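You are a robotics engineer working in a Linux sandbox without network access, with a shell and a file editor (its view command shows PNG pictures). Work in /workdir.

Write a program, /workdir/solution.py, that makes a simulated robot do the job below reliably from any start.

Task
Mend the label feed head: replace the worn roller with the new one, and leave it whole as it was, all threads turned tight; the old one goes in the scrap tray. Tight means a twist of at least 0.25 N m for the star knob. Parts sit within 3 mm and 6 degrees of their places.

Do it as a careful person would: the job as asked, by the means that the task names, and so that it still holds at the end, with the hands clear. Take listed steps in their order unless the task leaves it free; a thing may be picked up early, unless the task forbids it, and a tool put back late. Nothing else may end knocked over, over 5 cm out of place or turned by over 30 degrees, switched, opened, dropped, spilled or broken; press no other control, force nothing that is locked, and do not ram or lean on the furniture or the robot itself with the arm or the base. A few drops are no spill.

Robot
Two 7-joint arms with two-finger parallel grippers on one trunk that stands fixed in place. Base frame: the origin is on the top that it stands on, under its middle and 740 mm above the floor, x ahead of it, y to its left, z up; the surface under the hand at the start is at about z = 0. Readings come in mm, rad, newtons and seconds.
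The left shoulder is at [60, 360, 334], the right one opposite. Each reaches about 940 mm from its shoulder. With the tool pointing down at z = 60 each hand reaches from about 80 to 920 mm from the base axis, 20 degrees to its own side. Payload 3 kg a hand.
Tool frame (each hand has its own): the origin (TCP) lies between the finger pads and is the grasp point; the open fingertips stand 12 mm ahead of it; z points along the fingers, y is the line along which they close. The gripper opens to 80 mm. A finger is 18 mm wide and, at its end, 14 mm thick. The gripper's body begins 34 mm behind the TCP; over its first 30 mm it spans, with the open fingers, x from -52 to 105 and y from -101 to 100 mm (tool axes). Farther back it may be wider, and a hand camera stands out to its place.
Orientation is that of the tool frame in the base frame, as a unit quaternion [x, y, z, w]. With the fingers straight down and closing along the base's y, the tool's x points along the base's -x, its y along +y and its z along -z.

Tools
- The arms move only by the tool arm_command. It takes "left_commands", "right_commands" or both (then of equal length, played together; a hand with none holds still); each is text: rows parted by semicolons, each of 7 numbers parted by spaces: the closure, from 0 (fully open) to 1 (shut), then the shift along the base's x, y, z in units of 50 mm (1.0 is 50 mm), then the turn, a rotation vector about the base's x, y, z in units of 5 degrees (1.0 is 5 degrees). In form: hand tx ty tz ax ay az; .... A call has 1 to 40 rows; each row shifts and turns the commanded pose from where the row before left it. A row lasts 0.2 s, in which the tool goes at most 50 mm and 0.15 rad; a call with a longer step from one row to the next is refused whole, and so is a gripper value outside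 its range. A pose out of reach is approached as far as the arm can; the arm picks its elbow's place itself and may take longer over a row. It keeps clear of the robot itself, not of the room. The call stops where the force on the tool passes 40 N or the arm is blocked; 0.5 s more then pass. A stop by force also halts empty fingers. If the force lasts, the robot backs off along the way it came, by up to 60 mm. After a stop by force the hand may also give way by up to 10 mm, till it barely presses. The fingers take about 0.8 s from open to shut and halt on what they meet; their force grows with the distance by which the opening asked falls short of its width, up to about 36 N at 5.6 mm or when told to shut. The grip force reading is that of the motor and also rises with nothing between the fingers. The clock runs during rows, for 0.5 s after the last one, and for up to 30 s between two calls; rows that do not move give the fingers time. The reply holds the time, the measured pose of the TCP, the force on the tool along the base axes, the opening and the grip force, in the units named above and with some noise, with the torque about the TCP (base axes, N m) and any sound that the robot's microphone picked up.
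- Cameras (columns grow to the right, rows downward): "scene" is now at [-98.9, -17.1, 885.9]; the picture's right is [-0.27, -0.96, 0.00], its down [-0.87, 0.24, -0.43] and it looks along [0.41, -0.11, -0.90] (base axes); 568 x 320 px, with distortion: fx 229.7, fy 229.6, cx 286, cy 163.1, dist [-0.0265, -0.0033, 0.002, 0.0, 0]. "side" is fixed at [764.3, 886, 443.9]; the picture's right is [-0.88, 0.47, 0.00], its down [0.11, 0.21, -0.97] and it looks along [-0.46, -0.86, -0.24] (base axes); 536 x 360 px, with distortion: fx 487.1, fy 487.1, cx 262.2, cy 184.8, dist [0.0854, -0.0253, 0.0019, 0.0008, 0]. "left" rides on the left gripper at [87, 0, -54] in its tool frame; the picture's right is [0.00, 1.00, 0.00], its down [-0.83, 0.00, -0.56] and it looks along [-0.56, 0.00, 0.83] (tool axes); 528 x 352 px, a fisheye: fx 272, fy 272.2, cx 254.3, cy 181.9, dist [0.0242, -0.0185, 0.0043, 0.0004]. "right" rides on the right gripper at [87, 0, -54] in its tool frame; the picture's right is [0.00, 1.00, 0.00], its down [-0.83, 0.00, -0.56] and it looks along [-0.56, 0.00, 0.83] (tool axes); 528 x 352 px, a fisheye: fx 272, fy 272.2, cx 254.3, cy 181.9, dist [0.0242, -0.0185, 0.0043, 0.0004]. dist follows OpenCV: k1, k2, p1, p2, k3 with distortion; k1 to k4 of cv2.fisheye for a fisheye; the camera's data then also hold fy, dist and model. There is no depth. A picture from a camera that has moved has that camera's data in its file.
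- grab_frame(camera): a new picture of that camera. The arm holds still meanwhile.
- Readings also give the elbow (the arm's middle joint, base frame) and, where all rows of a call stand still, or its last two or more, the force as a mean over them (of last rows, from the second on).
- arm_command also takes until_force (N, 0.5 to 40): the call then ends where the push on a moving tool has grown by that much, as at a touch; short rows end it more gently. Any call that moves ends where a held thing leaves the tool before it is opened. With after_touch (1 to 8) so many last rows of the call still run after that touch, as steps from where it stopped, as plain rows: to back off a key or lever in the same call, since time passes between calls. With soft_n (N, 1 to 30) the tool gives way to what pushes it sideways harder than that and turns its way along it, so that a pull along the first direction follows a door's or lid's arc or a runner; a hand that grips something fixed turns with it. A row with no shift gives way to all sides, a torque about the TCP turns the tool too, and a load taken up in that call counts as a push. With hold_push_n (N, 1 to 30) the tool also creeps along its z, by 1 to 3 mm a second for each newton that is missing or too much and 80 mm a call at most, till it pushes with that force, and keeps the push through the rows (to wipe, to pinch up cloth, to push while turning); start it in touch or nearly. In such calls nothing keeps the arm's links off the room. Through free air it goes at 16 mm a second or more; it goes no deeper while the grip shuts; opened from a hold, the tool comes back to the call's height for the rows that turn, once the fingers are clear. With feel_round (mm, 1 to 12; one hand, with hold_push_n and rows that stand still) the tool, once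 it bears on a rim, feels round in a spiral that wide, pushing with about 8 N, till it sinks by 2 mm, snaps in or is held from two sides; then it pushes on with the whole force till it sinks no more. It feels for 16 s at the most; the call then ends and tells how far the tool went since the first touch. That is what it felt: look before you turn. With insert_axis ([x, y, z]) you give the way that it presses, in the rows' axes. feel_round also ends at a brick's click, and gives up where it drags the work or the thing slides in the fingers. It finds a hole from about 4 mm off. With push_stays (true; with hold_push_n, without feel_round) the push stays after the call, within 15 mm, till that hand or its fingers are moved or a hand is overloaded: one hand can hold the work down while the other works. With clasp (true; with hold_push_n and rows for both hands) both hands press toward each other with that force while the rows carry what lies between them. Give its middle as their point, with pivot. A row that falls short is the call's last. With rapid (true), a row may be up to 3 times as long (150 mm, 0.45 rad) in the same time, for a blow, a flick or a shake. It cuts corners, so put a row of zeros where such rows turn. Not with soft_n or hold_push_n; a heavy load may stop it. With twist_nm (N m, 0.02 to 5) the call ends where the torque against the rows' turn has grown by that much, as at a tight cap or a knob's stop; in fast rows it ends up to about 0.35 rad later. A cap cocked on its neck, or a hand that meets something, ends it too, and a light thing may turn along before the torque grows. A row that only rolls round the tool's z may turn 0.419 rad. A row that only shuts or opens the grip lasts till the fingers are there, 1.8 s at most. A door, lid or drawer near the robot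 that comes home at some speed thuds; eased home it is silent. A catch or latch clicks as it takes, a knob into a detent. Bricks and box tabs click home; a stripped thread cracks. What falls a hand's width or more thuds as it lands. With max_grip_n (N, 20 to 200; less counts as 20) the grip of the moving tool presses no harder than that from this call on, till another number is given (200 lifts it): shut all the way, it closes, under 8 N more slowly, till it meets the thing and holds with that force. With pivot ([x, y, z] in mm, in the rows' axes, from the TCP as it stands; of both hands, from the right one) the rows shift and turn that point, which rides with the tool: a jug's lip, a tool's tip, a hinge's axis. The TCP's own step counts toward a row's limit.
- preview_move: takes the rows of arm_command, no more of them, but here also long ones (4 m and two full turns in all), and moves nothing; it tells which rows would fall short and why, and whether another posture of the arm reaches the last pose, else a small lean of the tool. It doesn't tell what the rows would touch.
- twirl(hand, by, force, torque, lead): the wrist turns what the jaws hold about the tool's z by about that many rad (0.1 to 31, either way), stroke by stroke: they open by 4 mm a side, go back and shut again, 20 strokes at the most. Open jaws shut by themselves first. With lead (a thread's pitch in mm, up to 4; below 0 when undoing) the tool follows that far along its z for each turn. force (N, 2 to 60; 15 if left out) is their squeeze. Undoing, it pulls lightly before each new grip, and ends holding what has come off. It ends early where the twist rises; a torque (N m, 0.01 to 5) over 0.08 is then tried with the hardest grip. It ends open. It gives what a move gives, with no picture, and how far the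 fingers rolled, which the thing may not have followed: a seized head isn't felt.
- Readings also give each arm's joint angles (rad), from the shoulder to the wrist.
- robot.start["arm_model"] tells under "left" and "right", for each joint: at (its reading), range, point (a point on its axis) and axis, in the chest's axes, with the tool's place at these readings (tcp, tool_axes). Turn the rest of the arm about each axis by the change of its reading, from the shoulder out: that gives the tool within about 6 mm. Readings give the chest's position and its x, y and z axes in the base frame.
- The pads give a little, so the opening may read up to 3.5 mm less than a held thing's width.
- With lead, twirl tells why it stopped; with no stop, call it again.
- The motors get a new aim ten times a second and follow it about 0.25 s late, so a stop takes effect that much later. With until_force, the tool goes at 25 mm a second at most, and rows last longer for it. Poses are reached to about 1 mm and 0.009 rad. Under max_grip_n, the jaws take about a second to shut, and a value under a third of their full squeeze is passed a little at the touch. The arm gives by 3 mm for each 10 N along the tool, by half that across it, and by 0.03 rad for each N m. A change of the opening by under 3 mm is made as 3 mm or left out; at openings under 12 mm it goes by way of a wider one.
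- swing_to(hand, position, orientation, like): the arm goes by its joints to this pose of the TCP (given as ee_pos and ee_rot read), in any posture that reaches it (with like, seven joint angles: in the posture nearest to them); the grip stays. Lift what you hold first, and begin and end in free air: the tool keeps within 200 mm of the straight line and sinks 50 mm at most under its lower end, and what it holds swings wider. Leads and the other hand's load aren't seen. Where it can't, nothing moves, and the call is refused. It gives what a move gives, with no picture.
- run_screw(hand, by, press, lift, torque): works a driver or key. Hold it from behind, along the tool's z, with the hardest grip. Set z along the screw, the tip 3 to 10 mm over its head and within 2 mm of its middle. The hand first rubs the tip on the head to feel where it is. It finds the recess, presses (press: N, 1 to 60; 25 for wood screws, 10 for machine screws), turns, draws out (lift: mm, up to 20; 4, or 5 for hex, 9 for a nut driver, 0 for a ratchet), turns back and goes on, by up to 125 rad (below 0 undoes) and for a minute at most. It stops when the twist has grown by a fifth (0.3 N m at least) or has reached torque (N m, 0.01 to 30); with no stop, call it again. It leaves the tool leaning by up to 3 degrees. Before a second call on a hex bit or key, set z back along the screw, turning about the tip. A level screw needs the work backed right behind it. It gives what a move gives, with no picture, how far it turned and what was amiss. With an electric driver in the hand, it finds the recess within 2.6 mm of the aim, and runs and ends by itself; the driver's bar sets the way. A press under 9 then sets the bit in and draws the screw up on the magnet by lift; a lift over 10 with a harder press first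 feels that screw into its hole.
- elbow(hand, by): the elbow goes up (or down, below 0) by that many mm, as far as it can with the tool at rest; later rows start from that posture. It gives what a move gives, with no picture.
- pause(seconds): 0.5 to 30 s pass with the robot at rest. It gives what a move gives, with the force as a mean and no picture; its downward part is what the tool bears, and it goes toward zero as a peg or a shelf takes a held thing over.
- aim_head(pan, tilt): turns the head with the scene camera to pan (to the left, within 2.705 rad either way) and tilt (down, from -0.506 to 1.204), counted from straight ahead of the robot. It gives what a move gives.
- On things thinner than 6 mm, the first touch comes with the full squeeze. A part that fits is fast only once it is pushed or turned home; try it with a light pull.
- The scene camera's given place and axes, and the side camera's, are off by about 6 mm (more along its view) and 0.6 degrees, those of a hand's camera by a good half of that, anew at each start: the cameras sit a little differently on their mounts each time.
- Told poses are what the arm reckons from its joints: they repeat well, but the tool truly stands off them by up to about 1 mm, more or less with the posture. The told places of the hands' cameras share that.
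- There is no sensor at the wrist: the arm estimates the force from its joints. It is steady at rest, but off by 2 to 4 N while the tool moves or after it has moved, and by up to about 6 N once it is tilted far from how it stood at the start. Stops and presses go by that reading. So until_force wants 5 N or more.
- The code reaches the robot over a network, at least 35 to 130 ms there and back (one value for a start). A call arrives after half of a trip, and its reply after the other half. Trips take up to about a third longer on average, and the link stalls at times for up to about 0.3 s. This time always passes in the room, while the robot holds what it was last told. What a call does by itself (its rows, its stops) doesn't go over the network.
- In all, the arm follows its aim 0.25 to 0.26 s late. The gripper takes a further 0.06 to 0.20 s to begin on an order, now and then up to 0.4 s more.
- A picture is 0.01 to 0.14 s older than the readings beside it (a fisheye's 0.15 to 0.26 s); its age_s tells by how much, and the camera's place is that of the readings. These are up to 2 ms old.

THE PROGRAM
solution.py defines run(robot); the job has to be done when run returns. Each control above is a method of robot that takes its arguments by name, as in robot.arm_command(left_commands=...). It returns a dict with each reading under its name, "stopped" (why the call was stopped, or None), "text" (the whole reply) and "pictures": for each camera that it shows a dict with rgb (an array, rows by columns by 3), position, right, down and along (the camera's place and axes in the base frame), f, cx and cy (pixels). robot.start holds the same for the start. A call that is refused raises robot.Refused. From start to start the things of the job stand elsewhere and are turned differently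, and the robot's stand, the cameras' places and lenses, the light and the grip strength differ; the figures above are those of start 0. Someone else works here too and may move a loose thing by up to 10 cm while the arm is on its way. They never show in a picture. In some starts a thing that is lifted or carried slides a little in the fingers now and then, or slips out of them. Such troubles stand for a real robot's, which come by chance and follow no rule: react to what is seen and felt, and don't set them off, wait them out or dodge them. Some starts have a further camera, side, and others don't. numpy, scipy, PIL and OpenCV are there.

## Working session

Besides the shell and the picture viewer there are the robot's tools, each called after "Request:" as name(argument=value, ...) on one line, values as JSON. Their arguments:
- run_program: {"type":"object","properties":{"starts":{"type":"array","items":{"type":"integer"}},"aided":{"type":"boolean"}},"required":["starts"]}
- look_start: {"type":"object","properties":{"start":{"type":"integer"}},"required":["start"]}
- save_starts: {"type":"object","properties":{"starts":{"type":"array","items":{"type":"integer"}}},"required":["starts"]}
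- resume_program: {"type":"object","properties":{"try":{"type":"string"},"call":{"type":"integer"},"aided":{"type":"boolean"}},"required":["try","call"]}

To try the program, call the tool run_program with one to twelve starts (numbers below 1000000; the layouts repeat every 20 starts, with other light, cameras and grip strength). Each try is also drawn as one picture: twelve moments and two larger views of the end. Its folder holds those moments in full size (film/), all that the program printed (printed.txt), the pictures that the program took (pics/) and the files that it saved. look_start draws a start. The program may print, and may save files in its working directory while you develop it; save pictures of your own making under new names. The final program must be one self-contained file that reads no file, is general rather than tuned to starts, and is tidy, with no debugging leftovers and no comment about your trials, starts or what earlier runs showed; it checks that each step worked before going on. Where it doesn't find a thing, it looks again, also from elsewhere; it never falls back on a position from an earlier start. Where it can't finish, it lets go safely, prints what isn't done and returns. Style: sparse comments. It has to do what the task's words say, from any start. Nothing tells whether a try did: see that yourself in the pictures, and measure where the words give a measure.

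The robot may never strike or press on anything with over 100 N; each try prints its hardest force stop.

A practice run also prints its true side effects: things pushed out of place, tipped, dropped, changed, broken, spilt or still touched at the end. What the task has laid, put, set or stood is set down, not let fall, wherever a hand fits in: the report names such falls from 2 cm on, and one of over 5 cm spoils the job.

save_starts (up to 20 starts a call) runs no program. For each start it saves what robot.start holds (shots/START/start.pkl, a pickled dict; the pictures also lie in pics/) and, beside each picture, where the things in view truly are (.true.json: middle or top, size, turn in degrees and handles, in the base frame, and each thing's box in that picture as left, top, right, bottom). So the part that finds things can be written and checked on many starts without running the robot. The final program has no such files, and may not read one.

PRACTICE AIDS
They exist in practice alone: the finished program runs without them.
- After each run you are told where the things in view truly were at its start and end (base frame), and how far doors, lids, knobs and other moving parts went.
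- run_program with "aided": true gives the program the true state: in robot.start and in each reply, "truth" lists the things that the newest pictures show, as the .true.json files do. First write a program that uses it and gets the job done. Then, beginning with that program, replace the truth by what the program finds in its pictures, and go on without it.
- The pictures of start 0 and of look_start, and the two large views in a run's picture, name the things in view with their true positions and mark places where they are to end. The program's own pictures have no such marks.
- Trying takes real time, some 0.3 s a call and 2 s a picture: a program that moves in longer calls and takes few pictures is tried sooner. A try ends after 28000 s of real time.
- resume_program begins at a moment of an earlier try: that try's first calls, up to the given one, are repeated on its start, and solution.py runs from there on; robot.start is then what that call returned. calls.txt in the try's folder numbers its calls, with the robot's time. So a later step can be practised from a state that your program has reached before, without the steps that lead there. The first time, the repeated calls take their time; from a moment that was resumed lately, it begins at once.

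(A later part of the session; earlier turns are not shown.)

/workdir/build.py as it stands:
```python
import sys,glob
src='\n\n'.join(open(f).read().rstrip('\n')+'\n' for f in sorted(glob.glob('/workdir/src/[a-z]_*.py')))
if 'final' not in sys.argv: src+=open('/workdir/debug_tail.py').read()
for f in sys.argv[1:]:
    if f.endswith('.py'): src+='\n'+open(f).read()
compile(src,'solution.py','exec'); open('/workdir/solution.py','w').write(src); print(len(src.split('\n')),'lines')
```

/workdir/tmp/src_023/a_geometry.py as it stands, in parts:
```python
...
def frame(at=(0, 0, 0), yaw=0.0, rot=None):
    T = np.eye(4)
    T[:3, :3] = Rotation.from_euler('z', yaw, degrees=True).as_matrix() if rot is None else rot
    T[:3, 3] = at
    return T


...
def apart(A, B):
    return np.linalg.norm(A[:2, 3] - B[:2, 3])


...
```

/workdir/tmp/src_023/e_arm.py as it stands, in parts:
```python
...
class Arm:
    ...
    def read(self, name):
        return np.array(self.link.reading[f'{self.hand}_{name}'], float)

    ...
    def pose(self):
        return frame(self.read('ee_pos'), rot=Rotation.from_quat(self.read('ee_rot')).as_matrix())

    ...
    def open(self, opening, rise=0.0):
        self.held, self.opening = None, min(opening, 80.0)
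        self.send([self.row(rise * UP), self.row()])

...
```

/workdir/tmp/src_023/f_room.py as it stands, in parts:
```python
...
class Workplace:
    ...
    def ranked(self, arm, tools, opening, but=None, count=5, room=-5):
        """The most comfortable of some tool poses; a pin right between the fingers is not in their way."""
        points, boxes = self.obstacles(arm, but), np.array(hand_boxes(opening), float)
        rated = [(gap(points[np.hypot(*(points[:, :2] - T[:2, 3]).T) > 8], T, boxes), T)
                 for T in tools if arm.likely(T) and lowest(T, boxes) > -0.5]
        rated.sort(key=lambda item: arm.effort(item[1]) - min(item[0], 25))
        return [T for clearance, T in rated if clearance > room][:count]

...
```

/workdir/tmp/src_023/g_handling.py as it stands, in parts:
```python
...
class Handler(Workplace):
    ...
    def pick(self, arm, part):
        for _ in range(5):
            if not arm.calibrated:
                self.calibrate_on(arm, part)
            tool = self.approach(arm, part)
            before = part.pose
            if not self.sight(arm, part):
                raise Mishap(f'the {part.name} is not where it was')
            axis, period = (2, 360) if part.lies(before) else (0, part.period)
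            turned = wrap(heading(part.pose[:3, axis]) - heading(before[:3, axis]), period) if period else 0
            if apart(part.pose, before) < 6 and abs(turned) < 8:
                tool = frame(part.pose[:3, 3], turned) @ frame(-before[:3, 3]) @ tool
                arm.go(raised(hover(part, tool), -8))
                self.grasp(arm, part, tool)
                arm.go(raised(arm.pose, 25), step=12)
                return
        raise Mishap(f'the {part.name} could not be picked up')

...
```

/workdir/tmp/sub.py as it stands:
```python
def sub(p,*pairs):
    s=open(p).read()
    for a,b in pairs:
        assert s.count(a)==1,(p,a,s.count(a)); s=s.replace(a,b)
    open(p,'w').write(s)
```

Request:
run_program(starts=[163,161,162,171,176,167,160,164,168,172,175,179], aided=true)

```text
start 163: the program ran to its end; ended at 814 s after 431 calls; force stops 0; side effects: none; picture: runs/023_start163/film.png
truly, at the start (base frame, mm): drive roller middle [255.0, -130.0, 63.0], turned -90.0 degrees; new roller middle [217.0, 48.0, 28.0], turned -165.0 degrees; blue bridge middle [255.0, -150.0, 102.0], turned -90.0 degrees; star knob middle [255.0, -72.0, 117.0], turned -90.0 degrees; star knob middle [255.0, -228.0, 117.0], turned -90.0 degrees; worn roller middle [255.0, -167.0, 57.0], turned -90.0 degrees; scrap tray top [300.0, -420.0, 4.0], turned -90.0 degrees; leaflet middle [582.0, -150.0, 133.0], turned -98.0 degrees; parts rest middle [370.0, 120.0, 8.0], turned -90.0 degrees; scrap tray middle [300.0, -420.0, 19.0], turned -90.0 degrees
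truly, at the end (base frame, mm): drive roller middle [255.0, -130.0, 63.0], turned -90.0 degrees; new roller middle [255.0, -166.0, 57.0], turned -165.0 degrees; blue bridge middle [255.0, -150.0, 102.0], turned -90.0 degrees; star knob middle [255.0, -72.0, 117.0], turned 113.0 degrees; star knob middle [255.0, -228.0, 117.0], turned 115.0 degrees; worn roller middle [321.0, -462.0, 32.0], turned -161.0 degrees; scrap tray top [300.0, -420.0, 4.0], turned -90.0 degrees
The feed head is mended.
robot time 814.3 real 1169 pictures 47

start 161: the program ran to its end; ended at 882 s after 455 calls; force stops 0; side effects: none; picture: runs/023_start161/film.png
truly, at the start (base frame, mm): drive roller middle [255.0, -180.0, 63.0], turned -90.0 degrees; new roller middle [218.0, -14.0, 28.0], turned 167.0 degrees; brass collar middle [255.0, -217.0, 91.0], turned -90.0 degrees; blue bridge middle [255.0, -200.0, 102.0], turned -90.0 degrees; star knob middle [255.0, -122.0, 117.0], turned -90.0 degrees; star knob middle [255.0, -278.0, 117.0], turned -90.0 degrees; worn roller middle [255.0, -217.0, 57.0], turned -90.0 degrees; scrap tray top [300.0, -470.0, 4.0], turned -90.0 degrees; parts rest middle [370.0, 70.0, 8.0], turned -90.0 degrees; leaflet middle [568.0, -270.0, 133.0], turned -101.0 degrees; scrap tray middle [300.0, -470.0, 19.0], turned -90.0 degrees; narrow label roll middle [620.0, -770.0, 25.0], turned -90.0 degrees
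truly, at the end (base frame, mm): drive roller middle [255.0, -180.0, 63.0], turned -90.0 degrees; new roller middle [255.0, -216.0, 57.0], turned 158.0 degrees; blue bridge middle [255.0, -200.0, 102.0], turned -90.0 degrees; star knob middle [255.0, -122.0, 117.0], turned 114.0 degrees; star knob middle [255.0, -278.0, 117.0], turned -5.0 degrees; worn roller middle [323.0, -494.0, 32.0], turned 29.0 degrees; scrap tray top [300.0, -470.0, 4.0], turned -90.0 degrees
The feed head is mended.
robot time 882.1 real 1259 pictures 49

start 162: the program ran to its end; ended at 866 s after 453 calls; force stops 0; side effects: none; picture: runs/023_start162/film.png
truly, at the start (base frame, mm): drive roller middle [255.0, -180.0, 63.0], turned -90.0 degrees; new roller middle [83.0, -100.0, 28.0], turned 92.0 degrees; blue bridge middle [255.0, -200.0, 102.0], turned -90.0 degrees; star knob middle [255.0, -122.0, 117.0], turned -90.0 degrees; star knob middle [255.0, -278.0, 117.0], turned -90.0 degrees; worn roller middle [255.0, -217.0, 57.0], turned -90.0 degrees; scrap tray top [300.0, -470.0, 4.0], turned -90.0 degrees; leaflet middle [554.0, -216.0, 133.0], turned -82.0 degrees; scrap tray middle [300.0, -470.0, 19.0], turned -90.0 degrees; parts rest middle [370.0, 70.0, 8.0], turned -90.0 degrees
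truly, at the end (base frame, mm): drive roller middle [255.0, -180.0, 63.0], turned -90.0 degrees; new roller middle [255.0, -216.0, 57.0], turned -158.0 degrees; blue bridge middle [255.0, -200.0, 102.0], turned -90.0 degrees; star knob middle [255.0, -122.0, 117.0], turned 111.0 degrees; star knob middle [255.0, -278.0, 117.0], turned 112.0 degrees; worn roller middle [323.0, -492.0, 32.0], turned 40.0 degrees; scrap tray top [300.0, -470.0, 4.0], turned -90.0 degrees
The feed head is mended.
robot time 866.0 real 1285 pictures 48

start 171: the program ran to its end; ended at 984 s after 533 calls; force stops 0; side effects: none; picture: runs/023_start171/film.png
truly, at the start (base frame, mm): drive roller middle [255.0, -180.0, 63.0], turned -90.0 degrees; new roller middle [104.0, -73.0, 28.0], turned 104.0 degrees; blue bridge middle [255.0, -200.0, 102.0], turned -90.0 degrees; star knob middle [255.0, -122.0, 117.0], turned -90.0 degrees; star knob middle [255.0, -278.0, 117.0], turned -90.0 degrees; worn roller middle [255.0, -217.0, 57.0], turned -90.0 degrees; scrap tray top [300.0, -470.0, 4.0], turned -90.0 degrees; leaflet middle [565.0, -212.0, 133.0], turned -97.0 degrees; scrap tray middle [300.0, -470.0, 19.0], turned -90.0 degrees; parts rest middle [370.0, 70.0, 8.0], turned -90.0 degrees; narrow label roll middle [620.0, -770.0, 25.0], turned -90.0 degrees
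truly, at the end (base frame, mm): drive roller middle [255.0, -180.0, 63.0], turned -90.0 degrees; new roller middle [255.0, -217.0, 57.0], turned 162.0 degrees; blue bridge middle [255.0, -200.0, 102.0], turned -90.0 degrees; star knob middle [255.0, -122.0, 117.0], turned 118.0 degrees; star knob middle [255.0, -278.0, 117.0], turned 177.0 degrees; worn roller middle [321.0, -514.0, 32.0], turned 39.0 degrees; scrap tray top [300.0, -470.0, 4.0], turned -90.0 degrees
The feed head is mended.
robot time 984.0 real 1448 pictures 64

start 176: the program ran to its end; ended at 1064 s after 558 calls; force stops 0; side effects: none; picture: runs/023_start176/film.png
truly, at the start (base frame, mm): drive roller middle [305.0, -130.0, 63.0], turned -90.0 degrees; new roller middle [173.0, 24.0, 28.0], turned -84.0 degrees; brass collar middle [305.0, -167.0, 91.0], turned -90.0 degrees; blue bridge middle [305.0, -150.0, 102.0], turned -90.0 degrees; star knob middle [305.0, -72.0, 117.0], turned -90.0 degrees; star knob middle [305.0, -228.0, 117.0], turned -90.0 degrees; worn roller middle [305.0, -167.0, 57.0], turned -90.0 degrees; scrap tray top [350.0, -420.0, 4.0], turned -90.0 degrees; leaflet middle [620.0, -81.0, 133.0], turned -80.0 degrees; scrap tray middle [350.0, -420.0, 19.0], turned -90.0 degrees; parts rest middle [420.0, 120.0, 8.0], turned -90.0 degrees
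truly, at the end (base frame, mm): drive roller middle [305.0, -130.0, 63.0], turned -90.0 degrees; new roller middle [305.0, -166.0, 57.0], turned -14.0 degrees; brass collar middle [305.0, -167.0, 91.0], turned -88.0 degrees; blue bridge middle [305.0, -150.0, 102.0], turned -90.0 degrees; star knob middle [305.0, -72.0, 117.0], turned 110.0 degrees; star knob middle [305.0, -228.0, 117.0], turned 56.0 degrees; worn roller middle [345.0, -440.0, 32.0], turned -142.0 degrees; scrap tray top [350.0, -420.0, 4.0], turned -90.0 degrees
The feed head is mended.
robot time 1064.0 real 1537 pictures 68

start 167: the program ran to its end; ended at 937 s after 555 calls; force stops 0; side effects: none; picture: runs/023_start167/film.png
truly, at the start (base frame, mm): drive roller middle [305.0, 70.0, 63.0], turned -90.0 degrees; new roller middle [213.0, 274.0, 28.0], turned 16.0 degrees; blue bridge middle [305.0, 50.0, 102.0], turned -90.0 degrees; star knob middle [305.0, 128.0, 117.0], turned -90.0 degrees; star knob middle [305.0, -28.0, 117.0], turned -90.0 degrees; worn roller middle [305.0, 33.0, 57.0], turned -90.0 degrees; scrap tray top [350.0, -220.0, 4.0], turned -90.0 degrees; leaflet middle [552.0, -77.0, 133.0], turned -92.0 degrees; parts rest middle [420.0, 320.0, 8.0], turned -90.0 degrees; scrap tray middle [350.0, -220.0, 19.0], turned -90.0 degrees
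truly, at the end (base frame, mm): drive roller middle [305.0, 70.0, 63.0], turned -90.0 degrees; new roller middle [305.0, 33.0, 57.0], turned -14.0 degrees; blue bridge middle [305.0, 50.0, 102.0], turned -90.0 degrees; star knob middle [305.0, 128.0, 117.0], turned -66.0 degrees; star knob middle [305.0, -28.0, 117.0], turned -123.0 degrees; worn roller middle [348.0, -239.0, 32.0], turned 150.0 degrees; scrap tray top [350.0, -220.0, 4.0], turned -90.0 degrees
The feed head is mended.
robot time 937.2 real 1473 pictures 48

start 160: the program ran to its end; ended at 782 s after 412 calls; force stops 0; side effects: none; picture: runs/023_start160/film.png
truly, at the start (base frame, mm): drive roller middle [255.0, -80.0, 63.0], turned -90.0 degrees; new roller middle [256.0, 91.0, 28.0], turned 152.0 degrees; brass collar middle [255.0, -117.0, 91.0], turned -90.0 degrees; blue bridge middle [255.0, -100.0, 102.0], turned -90.0 degrees; star knob middle [255.0, -22.0, 117.0], turned -90.0 degrees; star knob middle [255.0, -178.0, 117.0], turned -90.0 degrees; worn roller middle [255.0, -117.0, 57.0], turned -90.0 degrees; scrap tray top [300.0, -370.0, 4.0], turned -90.0 degrees; leaflet middle [558.0, -56.0, 133.0], turned -99.0 degrees; parts rest middle [370.0, 170.0, 8.0], turned -90.0 degrees; scrap tray middle [300.0, -370.0, 19.0], turned -90.0 degrees
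truly, at the end (base frame, mm): drive roller middle [255.0, -80.0, 63.0], turned -90.0 degrees; new roller middle [255.0, -116.0, 57.0], turned 142.0 degrees; brass collar middle [255.0, -116.0, 91.0], turned -88.0 degrees; blue bridge middle [255.0, -100.0, 102.0], turned -90.0 degrees; star knob middle [255.0, -22.0, 117.0], turned 111.0 degrees; star knob middle [255.0, -178.0, 117.0], turned 112.0 degrees; worn roller middle [299.0, -350.0, 32.0], turned -100.0 degrees; scrap tray top [300.0, -370.0, 4.0], turned -90.0 degrees
The feed head is mended.
robot time 781.8 real 1132 pictures 42

start 164: the program ran to its end; ended at 827 s after 428 calls; force stops 0; side effects: none; picture: runs/023_start164/film.png
truly, at the start (base frame, mm): drive roller middle [255.0, 120.0, 63.0], turned -90.0 degrees; new roller middle [156.0, 190.0, 28.0], turned 155.0 degrees; blue bridge middle [255.0, 100.0, 102.0], turned -90.0 degrees; star knob middle [255.0, 178.0, 117.0], turned -90.0 degrees; star knob middle [255.0, 22.0, 117.0], turned -90.0 degrees; worn roller middle [255.0, 83.0, 57.0], turned -90.0 degrees; scrap tray top [300.0, -170.0, 4.0], turned -90.0 degrees; leaflet middle [574.0, 61.0, 133.0], turned -79.0 degrees; parts rest middle [370.0, 370.0, 8.0], turned -90.0 degrees; scrap tray middle [300.0, -170.0, 19.0], turned -90.0 degrees
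truly, at the end (base frame, mm): drive roller middle [255.0, 120.0, 63.0], turned -90.0 degrees; new roller middle [255.0, 83.0, 57.0], turned 124.0 degrees; blue bridge middle [255.0, 100.0, 102.0], turned -90.0 degrees; star knob middle [255.0, 178.0, 117.0], turned 117.0 degrees; star knob middle [255.0, 22.0, 117.0], turned 118.0 degrees; worn roller middle [295.0, -145.0, 32.0], turned -131.0 degrees; scrap tray top [300.0, -170.0, 4.0], turned -90.0 degrees
The feed head is mended.
robot time 827.0 real 1213 pictures 46

start 168: the program ran to its end; ended at 808 s after 419 calls; force stops 0; side effects: none; picture: runs/023_start168/film.png
truly, at the start (base frame, mm): drive roller middle [255.0, 120.0, 63.0], turned -90.0 degrees; new roller middle [112.0, 153.0, 28.0], turned 16.0 degrees; blue bridge middle [255.0, 100.0, 102.0], turned -90.0 degrees; star knob middle [255.0, 178.0, 117.0], turned -90.0 degrees; star knob middle [255.0, 22.0, 117.0], turned -90.0 degrees; worn roller middle [255.0, 83.0, 57.0], turned -90.0 degrees; scrap tray top [300.0, -170.0, 4.0], turned -90.0 degrees; leaflet middle [551.0, 101.0, 133.0], turned -97.0 degrees; parts rest middle [370.0, 370.0, 8.0], turned -90.0 degrees; scrap tray middle [300.0, -170.0, 19.0], turned -90.0 degrees
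truly, at the end (base frame, mm): drive roller middle [255.0, 120.0, 63.0], turned -90.0 degrees; new roller middle [255.0, 83.0, 57.0], turned 116.0 degrees; blue bridge middle [255.0, 100.0, 102.0], turned -90.0 degrees; star knob middle [255.0, 178.0, 117.0], turned 119.0 degrees; star knob middle [255.0, 22.0, 117.0], turned 118.0 degrees; worn roller middle [322.0, -166.0, 32.0], turned -141.0 degrees; scrap tray top [300.0, -170.0, 4.0], turned -90.0 degrees
The feed head is mended.
robot time 807.6 real 1240 pictures 46

start 172: the program ran to its end; ended at 775 s after 406 calls; force stops 0; side effects: none; picture: runs/023_start172/film.png
truly, at the start (base frame, mm): drive roller middle [305.0, 70.0, 63.0], turned -90.0 degrees; new roller middle [157.0, 209.0, 28.0], turned 47.0 degrees; blue bridge middle [305.0, 50.0, 102.0], turned -90.0 degrees; star knob middle [305.0, 128.0, 117.0], turned -90.0 degrees; star knob middle [305.0, -28.0, 117.0], turned -90.0 degrees; worn roller middle [305.0, 33.0, 57.0], turned -90.0 degrees; scrap tray top [350.0, -220.0, 4.0], turned -90.0 degrees; leaflet middle [631.0, -18.0, 133.0], turned -91.0 degrees; parts rest middle [420.0, 320.0, 8.0], turned -90.0 degrees; narrow label roll middle [670.0, -520.0, 25.0], turned -90.0 degrees
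truly, at the end (base frame, mm): drive roller middle [305.0, 70.0, 63.0], turned -90.0 degrees; new roller middle [305.0, 34.0, 57.0], turned 53.0 degrees; blue bridge middle [305.0, 50.0, 102.0], turned -90.0 degrees; star knob middle [305.0, 128.0, 117.0], turned 117.0 degrees; star knob middle [305.0, -28.0, 117.0], turned 171.0 degrees; worn roller middle [347.0, -236.0, 32.0], turned -151.0 degrees; scrap tray top [350.0, -220.0, 4.0], turned -90.0 degrees
The feed head is mended.
robot time 775.0 real 1096 pictures 47

start 175: the program ran to its end; ended at 903 s after 465 calls; force stops 0; side effects: none; picture: runs/023_start175/film.png
truly, at the start (base frame, mm): drive roller middle [305.0, -230.0, 63.0], turned -90.0 degrees; new roller middle [238.0, 76.0, 28.0], turned 16.0 degrees; blue bridge middle [305.0, -250.0, 102.0], turned -90.0 degrees; star knob middle [305.0, -172.0, 117.0], turned -90.0 degrees; star knob middle [305.0, -328.0, 117.0], turned -90.0 degrees; worn roller middle [305.0, -267.0, 57.0], turned -90.0 degrees; scrap tray top [350.0, -520.0, 4.0], turned -90.0 degrees; parts rest middle [420.0, 20.0, 8.0], turned -90.0 degrees; leaflet middle [670.0, -202.0, 133.0], turned -91.0 degrees; scrap tray middle [350.0, -520.0, 19.0], turned -90.0 degrees
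truly, at the end (base frame, mm): drive roller middle [305.0, -230.0, 63.0], turned -90.0 degrees; new roller middle [305.0, -267.0, 57.0], turned 5.0 degrees; blue bridge middle [305.0, -250.0, 102.0], turned -90.0 degrees; star knob middle [305.0, -172.0, 117.0], turned 118.0 degrees; star knob middle [305.0, -328.0, 117.0], turned 109.0 degrees; worn roller middle [344.0, -542.0, 32.0], turned 69.0 degrees; scrap tray top [350.0, -520.0, 4.0], turned -90.0 degrees
The feed head is mended.
robot time 903.0 real 1291 pictures 53

start 179: the program ran to its end; ended at 788 s after 411 calls; force stops 0; side effects: none; picture: runs/023_start179/film.png
truly, at the start (base frame, mm): drive roller middle [255.0, 120.0, 63.0], turned -90.0 degrees; new roller middle [342.0, 176.0, 28.0], turned -137.0 degrees; brass collar middle [255.0, 83.0, 91.0], turned -90.0 degrees; blue bridge middle [255.0, 100.0, 102.0], turned -90.0 degrees; star knob middle [255.0, 178.0, 117.0], turned -90.0 degrees; star knob middle [255.0, 22.0, 117.0], turned -90.0 degrees; worn roller middle [255.0, 83.0, 57.0], turned -90.0 degrees; scrap tray top [300.0, -170.0, 4.0], turned -90.0 degrees; leaflet middle [580.0, 14.0, 133.0], turned -99.0 degrees; parts rest middle [370.0, 370.0, 8.0], turned -90.0 degrees
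truly, at the end (base frame, mm): drive roller middle [255.0, 120.0, 63.0], turned -90.0 degrees; new roller middle [255.0, 83.0, 57.0], turned 163.0 degrees; blue bridge middle [255.0, 100.0, 102.0], turned -90.0 degrees; star knob middle [255.0, 178.0, 117.0], turned 112.0 degrees; star knob middle [255.0, 22.0, 117.0], turned 116.0 degrees; worn roller middle [321.0, -172.0, 32.0], turned -140.0 degrees; scrap tray top [300.0, -170.0, 4.0], turned -90.0 degrees
The feed head is mended.
robot time 788.1 real 1143 pictures 42
```

```bash
cd /workdir && cp -r src tmp/src_023 && for r in runs/023_*; do echo "$(basename $r): $(grep '^!! Trying' $r/log.txt | sed 's/!! Trying again: //' | cut -c1-70 | uniq -c | tr -s ' ' | tr '\n' ';') pf=$(grep -c 'preview fails' $r/log.txt)"; done; grep -h 'twirl' runs/023_start16[13]/log.txt | sed 's/  */ /g' | cut -c1-300; cat runs/023_start161/printed.txt | tail -5; ls runs/023_start161 | grep -v pkl
```

```text
023_start160:  pf=11
023_start161:  pf=0
023_start162:  pf=1
023_start163:  pf=0
023_start164:  pf=8
023_start167:  1 the right arm was held up: out of reach.; 1 the right arm finds no clear way.; pf=127
023_start168:  pf=0
023_start171:  1 the new roller slipped out of the fingers.; 1 the bridge slipped out of the fingers.; pf=16
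023_start172:  1 the new roller slipped out of the fingers.; pf=1
023_start175:  1 the collar slipped out of the fingers.; pf=0
023_start176:  2 the bridge slipped out of the fingers.; 1 the worn roller slipped out of the fingers.; pf=0
023_start179:  pf=0
 t=717.5 twirl l n=1 {'by': 3, 'force': 30, 'lead': 1.25, 'torque': 0.6} p=[255.6, -122.0, 126.0] w=48.4 F=[-0.8, -2.6, -0.2] Mz=-0.19 ['fingers rolled: 0.017', 'strokes: 2', 'stopped: the twist at the wrist rose to the torque asked for']
 t=864.4 twirl l n=1 {'by': 3, 'force': 30, 'lead': 1.25, 'torque': 0.6} p=[256.0, -277.8, 124.8] w=48.4 F=[-0.7, -2.2, -1.1] Mz=-0.02 ['fingers rolled: 0.017', 'strokes: 2', 'stopped: the twist at the wrist rose to the torque asked for']
 t=660.7 twirl l n=1 {'by': 3, 'force': 30, 'lead': 1.25, 'torque': 0.6} p=[254.8, -72.4, 125.5] w=48.4 F=[0.5, 1.6, -0.4] Mz=0.07 ['fingers rolled: 0.017', 'strokes: 2', 'stopped: the twist at the wrist rose to the torque asked for']
 t=795.8 twirl l n=1 {'by': 3, 'force': 30, 'lead': 1.25, 'torque': 0.6} p=[254.8, -228.3, 125.1] w=48.4 F=[0.2, 0.3, 0.0] Mz=0.07 ['fingers rolled: 0.017', 'strokes: 2', 'stopped: the twist at the wrist rose to the torque asked for']
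The feed head is mended.
robot time 882.1 real 1259 pictures 49
calls.txt
film
film.png
log.txt
pics
printed.txt
solution.py
```

View /workdir/runs/023_start163/film.png

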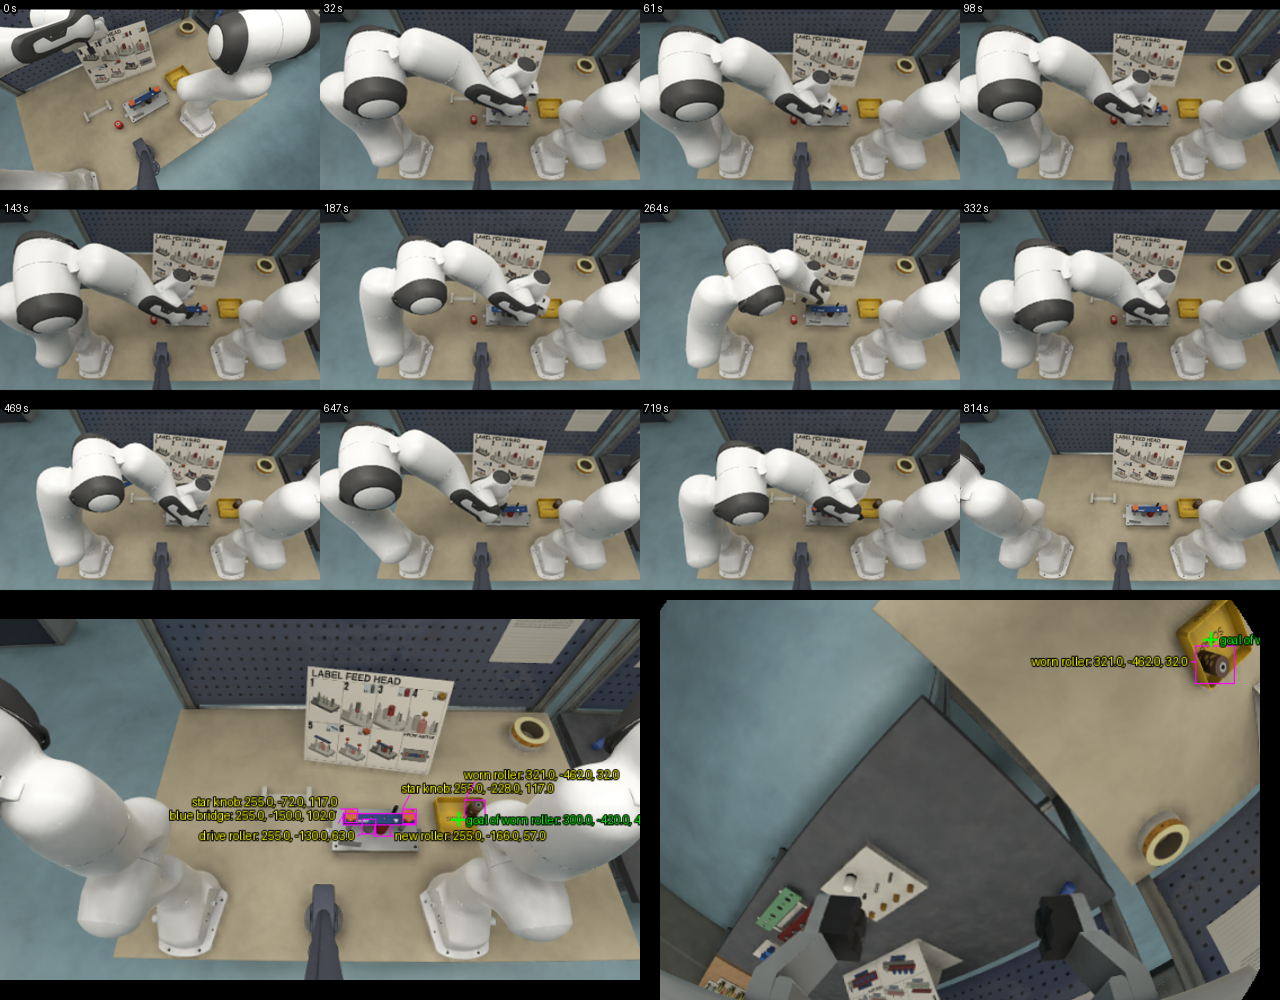

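```bash
cd /workdir && f=runs/023_start167/log.txt; grep -v '^      t=' $f | grep -v 'measure_hold\|stance' | sed 's/  */ /g' | awk '/preview fails/{n++; last=$0; if(n==1) print substr($0,1,230); next} {if(n>1) print "   ...", n, "fails; last:", substr(last,15,220); n=0; print substr($0,1,130)}' | grep -B2 -A3 'fails\|^!!' | head -90
```

```text
 > put_on new roller t=373.0
 > pick right new roller t=373.0
 preview fails [ 349. -240. 130.] [221. -1. 130.] [208. 270. 130.] [208. 270. 84.] [208. 270. 50.] [150. 0. 0.] (row 5: the arm would meet the other arm; short by 16.0 mm and 0.07 rad; OTHER)
   ... 48 fails; last:  [ 349. -240. 155.] [221. -1. 155.] [208. 270. 84.] [208. 270. 50.] [160. 0. 0.] (row 5: the arm would meet the other arm; short by 9.0 mm and 0.052 rad; OTHER)
 travel right v023 -> [209.8 269.4 84. ] yaw [150. 7.5 13. ] twist 28
 sight right new roller v024 True [213.4 273.8 -0.1] y-0.0 l0.0 | true [213.0, 274.0, 28.0] y16.0 l0 err [ 0.4 -0.2 -0.1] q [0.97]
 travel right v024 -> [213.4 273.8 83.9] yaw [140. 0. 0.] twist 19
 sight right new roller v025 True [213.2 273.7 -0.1] y-0.0 l0.0 | true [213.0, 274.0, 28.0] y16.0 l0 err [ 0.2 -0.3 -0.1] q [0.95]
!! Trying again: the right arm was held up: out of reach.
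 > withdraw t=418.6
 preview fails [213. 273. 420.] [338. 30. 420.] [ 464. -213. 420.] [ 464. -213. 420.] [65. 0. 0.] (row 1: the arm would meet the other arm; short by 113.0 mm and 0.0 rad; OTHER)
   ... 25 fails; last:  [213. 273. 162.] [141. 1. 1.] (row 1: the arm would meet the other arm; short by 80.0 mm and 0.0 rad; NCP; it does with the tool turned by [0.209, -0.157, 0.0] 
!! Trying again: the right arm finds no clear way.
 > withdraw t=435.2
 travel right v025 -> [ 464.1 -212.9 420. ] yaw [65. 0. 0.] twist 0
 > put_back new roller t=447.9
 > put_on new roller t=447.9
 > pick right new roller t=447.9
 preview fails [306. -8. 420.] [260. 133. 420.] [213. 274. 420.] [213. 274. 84.] [213. 274. 50.] [140. 0. 0.] (row 4: the arm would meet the other arm; short by 53.0 mm and 0.0 rad; OTHER)
   ... 49 fails; last:  [306. -8. 420.] [260. 132. 420.] [214. 273. 420.] [214. 273. 84.] [214. 273. 50.] [140. 10. 11.] (row 4: the arm would meet the other arm; short by 20.0 mm and 0.0 rad; OTHER)
 travel right v025 -> [214.4 272.7 83.9] yaw [140. 9.6 11.5] twist 19
 sight right new roller v026 True [213.8 274. -0.1] y-0.0 l0.0 | true [213.0, 274.0, 28.0] y16.0 l0 err [ 0.8 -0. -0.1] q [0.84]
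 > lay_aside right new roller t=486.1
 preview fails [215. 273. 340.] [357. -55. 340.] [ 499. -382. 340.] [ 499. -382. 79.] [ 499. -382. 49.] [ 50. 11. -10.] (row 2: the arm would meet the other arm; short by 75.0 mm and 0.0 rad; OTHER)
   ... 5 fails; last:  [215. 273. 400.] [357. -55. 400.] [ 499. -382. 400.] [ 499. -382. 79.] [ 499. -382. 49.] [ 50. 11. -10.] (row 2: the arm would meet the other arm; short by 26.0 mm and 0.0 rad; OTHER)
 travel right v028 -> [ 498.7 -381.7 79. ] yaw [49.6 11.4 -9.7] twist 7
 > set_down right new roller t=517.0
 sight right new roller v030 True [ 500.5 -379.6 0.1] y-90.1 l0.0 | true [500.0, -379.0, 28.0] y-74.0 l0 err [ 0.5 -0.6 0.1] q [0.
--
 > inspect t=921.3
 travel right v047 -> [305.8 49.7 195. ] yaw [179.9 0. 0. ] twist 76
!! The feed head is mended.
 > withdraw t=924.6 q (0.38, 0.92, 9)
 travel right v048 -> [ 464.1 -212.9 420. ] yaw [65. 0. 0.] twist 0
!! robot time 937.2 real 1473 pictures 48
```

```bash
cd /workdir && for f in $(ls runs/0{16,17,18,19,20,22,23}_start*/log.txt); do s=$(echo $f | sed 's/.*start//; s/\/.*//'); l=$((s%20)); case $l in 7|18|12|10|4|17) echo "$l $f: $(awk '/> pick .* new roller/{f=1} f&&/preview fails/{n++} f&&/travel/{sub(/.*->/,""); printf "%d fails,%s; ", n, $0; n=0} f&&/measure_hold/{exit}' $f | sed 's/  */ /g' | cut -c1-170)";; esac; done | sort -n | sed 's/runs\///; s/\/log.txt//'; grep -B6 'held up: out of reach' runs/023_start167/log.txt | sed 's/  */ /g' | cut -c1-260
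```

```text
4 016_start44: 
4 017_start64: 
4 018_start84: 
4 020_start124: 7 fails, [152. 188.3 84. ] yaw [150. -7.5 -13. ] twist 25; 
4 023_start164: 8 fails, [153.4 190.7 84. ] yaw [150. -7.5 -13. ] twist 25; 
7 016_start47: 24 fails, [211.5 274.5 84. ] yaw [140. 9.6 11.5] twist 18; 
7 020_start127: 48 fails, [208.6 274.4 84. ] yaw [140. 9.6 11.5] twist 18; 
7 022_start147: 48 fails, [210.4 269.8 84. ] yaw [140. 9.6 11.5] twist 18; 
7 023_start167: 48 fails, [209.8 269.4 84. ] yaw [150. 7.5 13. ] twist 28; 0 fails, [213.4 273.8 83.9] yaw [140. 0. 0.] twist 19; 25 fails, [ 464.1 -212.9 420. ] yaw [65. 0. 0.] twist 0;
10 020_start130: 0 fails, [109.8 200.1 84. ] yaw [130. 0. 0.] twist 0; 
12 020_start132: 
12 023_start172: 0 fails, [155.9 207.6 84. ] yaw [110. 0. 0.] twist -15; 0 fails, [210.2 163.4 260. ] yaw [29. 0. 0.] twist -90; 1 fails, [156.6 208.4 158. ] yaw [235.4 0. 0. ] twist 110;
17 016_start57: 
17 017_start77: 
17 018_start97: 
17 020_start137: 7 fails, [156.8 184.4 84. ] yaw [150. -7.5 -13. ] twist 25; 2 fails, [163.5 186.5 84. ] yaw [10. 0. 0.] twist -114; 
18 016_start58: 18 fails, [ 464.1 -212.9 420. ] yaw [65. 0. 0.] twist 0; 15 fails, [ 51. 230.7 84. ] yaw [90. 30. -0.] twist -46; 
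18 017_start78: 
18 018_start98: 15 fails, [ 58.7 230.7 84. ] yaw [105. 29. 7.8] twist -30; 
18 022_start158: 15 fails, [ 56.2 226. 84. ] yaw [105. 29. 7.8] twist -30; 
 sight right new roller v024 True [213.4 273.8 -0.1] y-0.0 l0.0 | true [213.0, 274.0, 28.0] y16.0 l0 err [ 0.4 -0.2 -0.1] q [0.97]
 t=414.8 arm_c r n=2 p=[209.5, 269.2, 84.5] w=65.0 F=[-1.7, -0.2, 0.8] Mz=0.04 
 t=417.6 arm_c r n=8 p=[212.8, 273.3, 83.5] w=65.0 F=[-1.5, 0.6, 1.8] Mz=0.26 
 travel right v024 -> [213.4 273.8 83.9] yaw [140. 0. 0.] twist 19
 sight right new roller v025 True [213.2 273.7 -0.1] y-0.0 l0.0 | true [213.0, 274.0, 28.0] y16.0 l0 err [ 0.2 -0.3 -0.1] q [0.95]
 t=418.6 arm_c r n=3 p=[212.7, 273.4, 82.5] w=65.0 F=[-1.6, 0.3, 1.8] Mz=0.25 ['right hand out of reach, approached as far as the arm can: row 1 (row 1: the arm would mee']
!! Trying again: the right arm was held up: out of reach.
```

```bash
cd /workdir && cat > tmp/e1.py <<'E'
exec(open('tmp/sub.py').read())
sub('src/g_handling.py',
("""            if apart(part.pose, before) < 6 and abs(turned) < 8:
                tool = frame(part.pose[:3, 3], turned) @ frame(-before[:3, 3]) @ tool
""", """            tool = frame(part.pose[:3, 3], turned) @ frame(-before[:3, 3]) @ tool
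            if apart(part.pose, before) < 12 and abs(turned) < 8 and self.ranked(arm, [tool], arm.opening, part, room=0):
"""))
E
python tmp/e1.py && python build.py tmp/mix.py
```

```text
1647 lines
```

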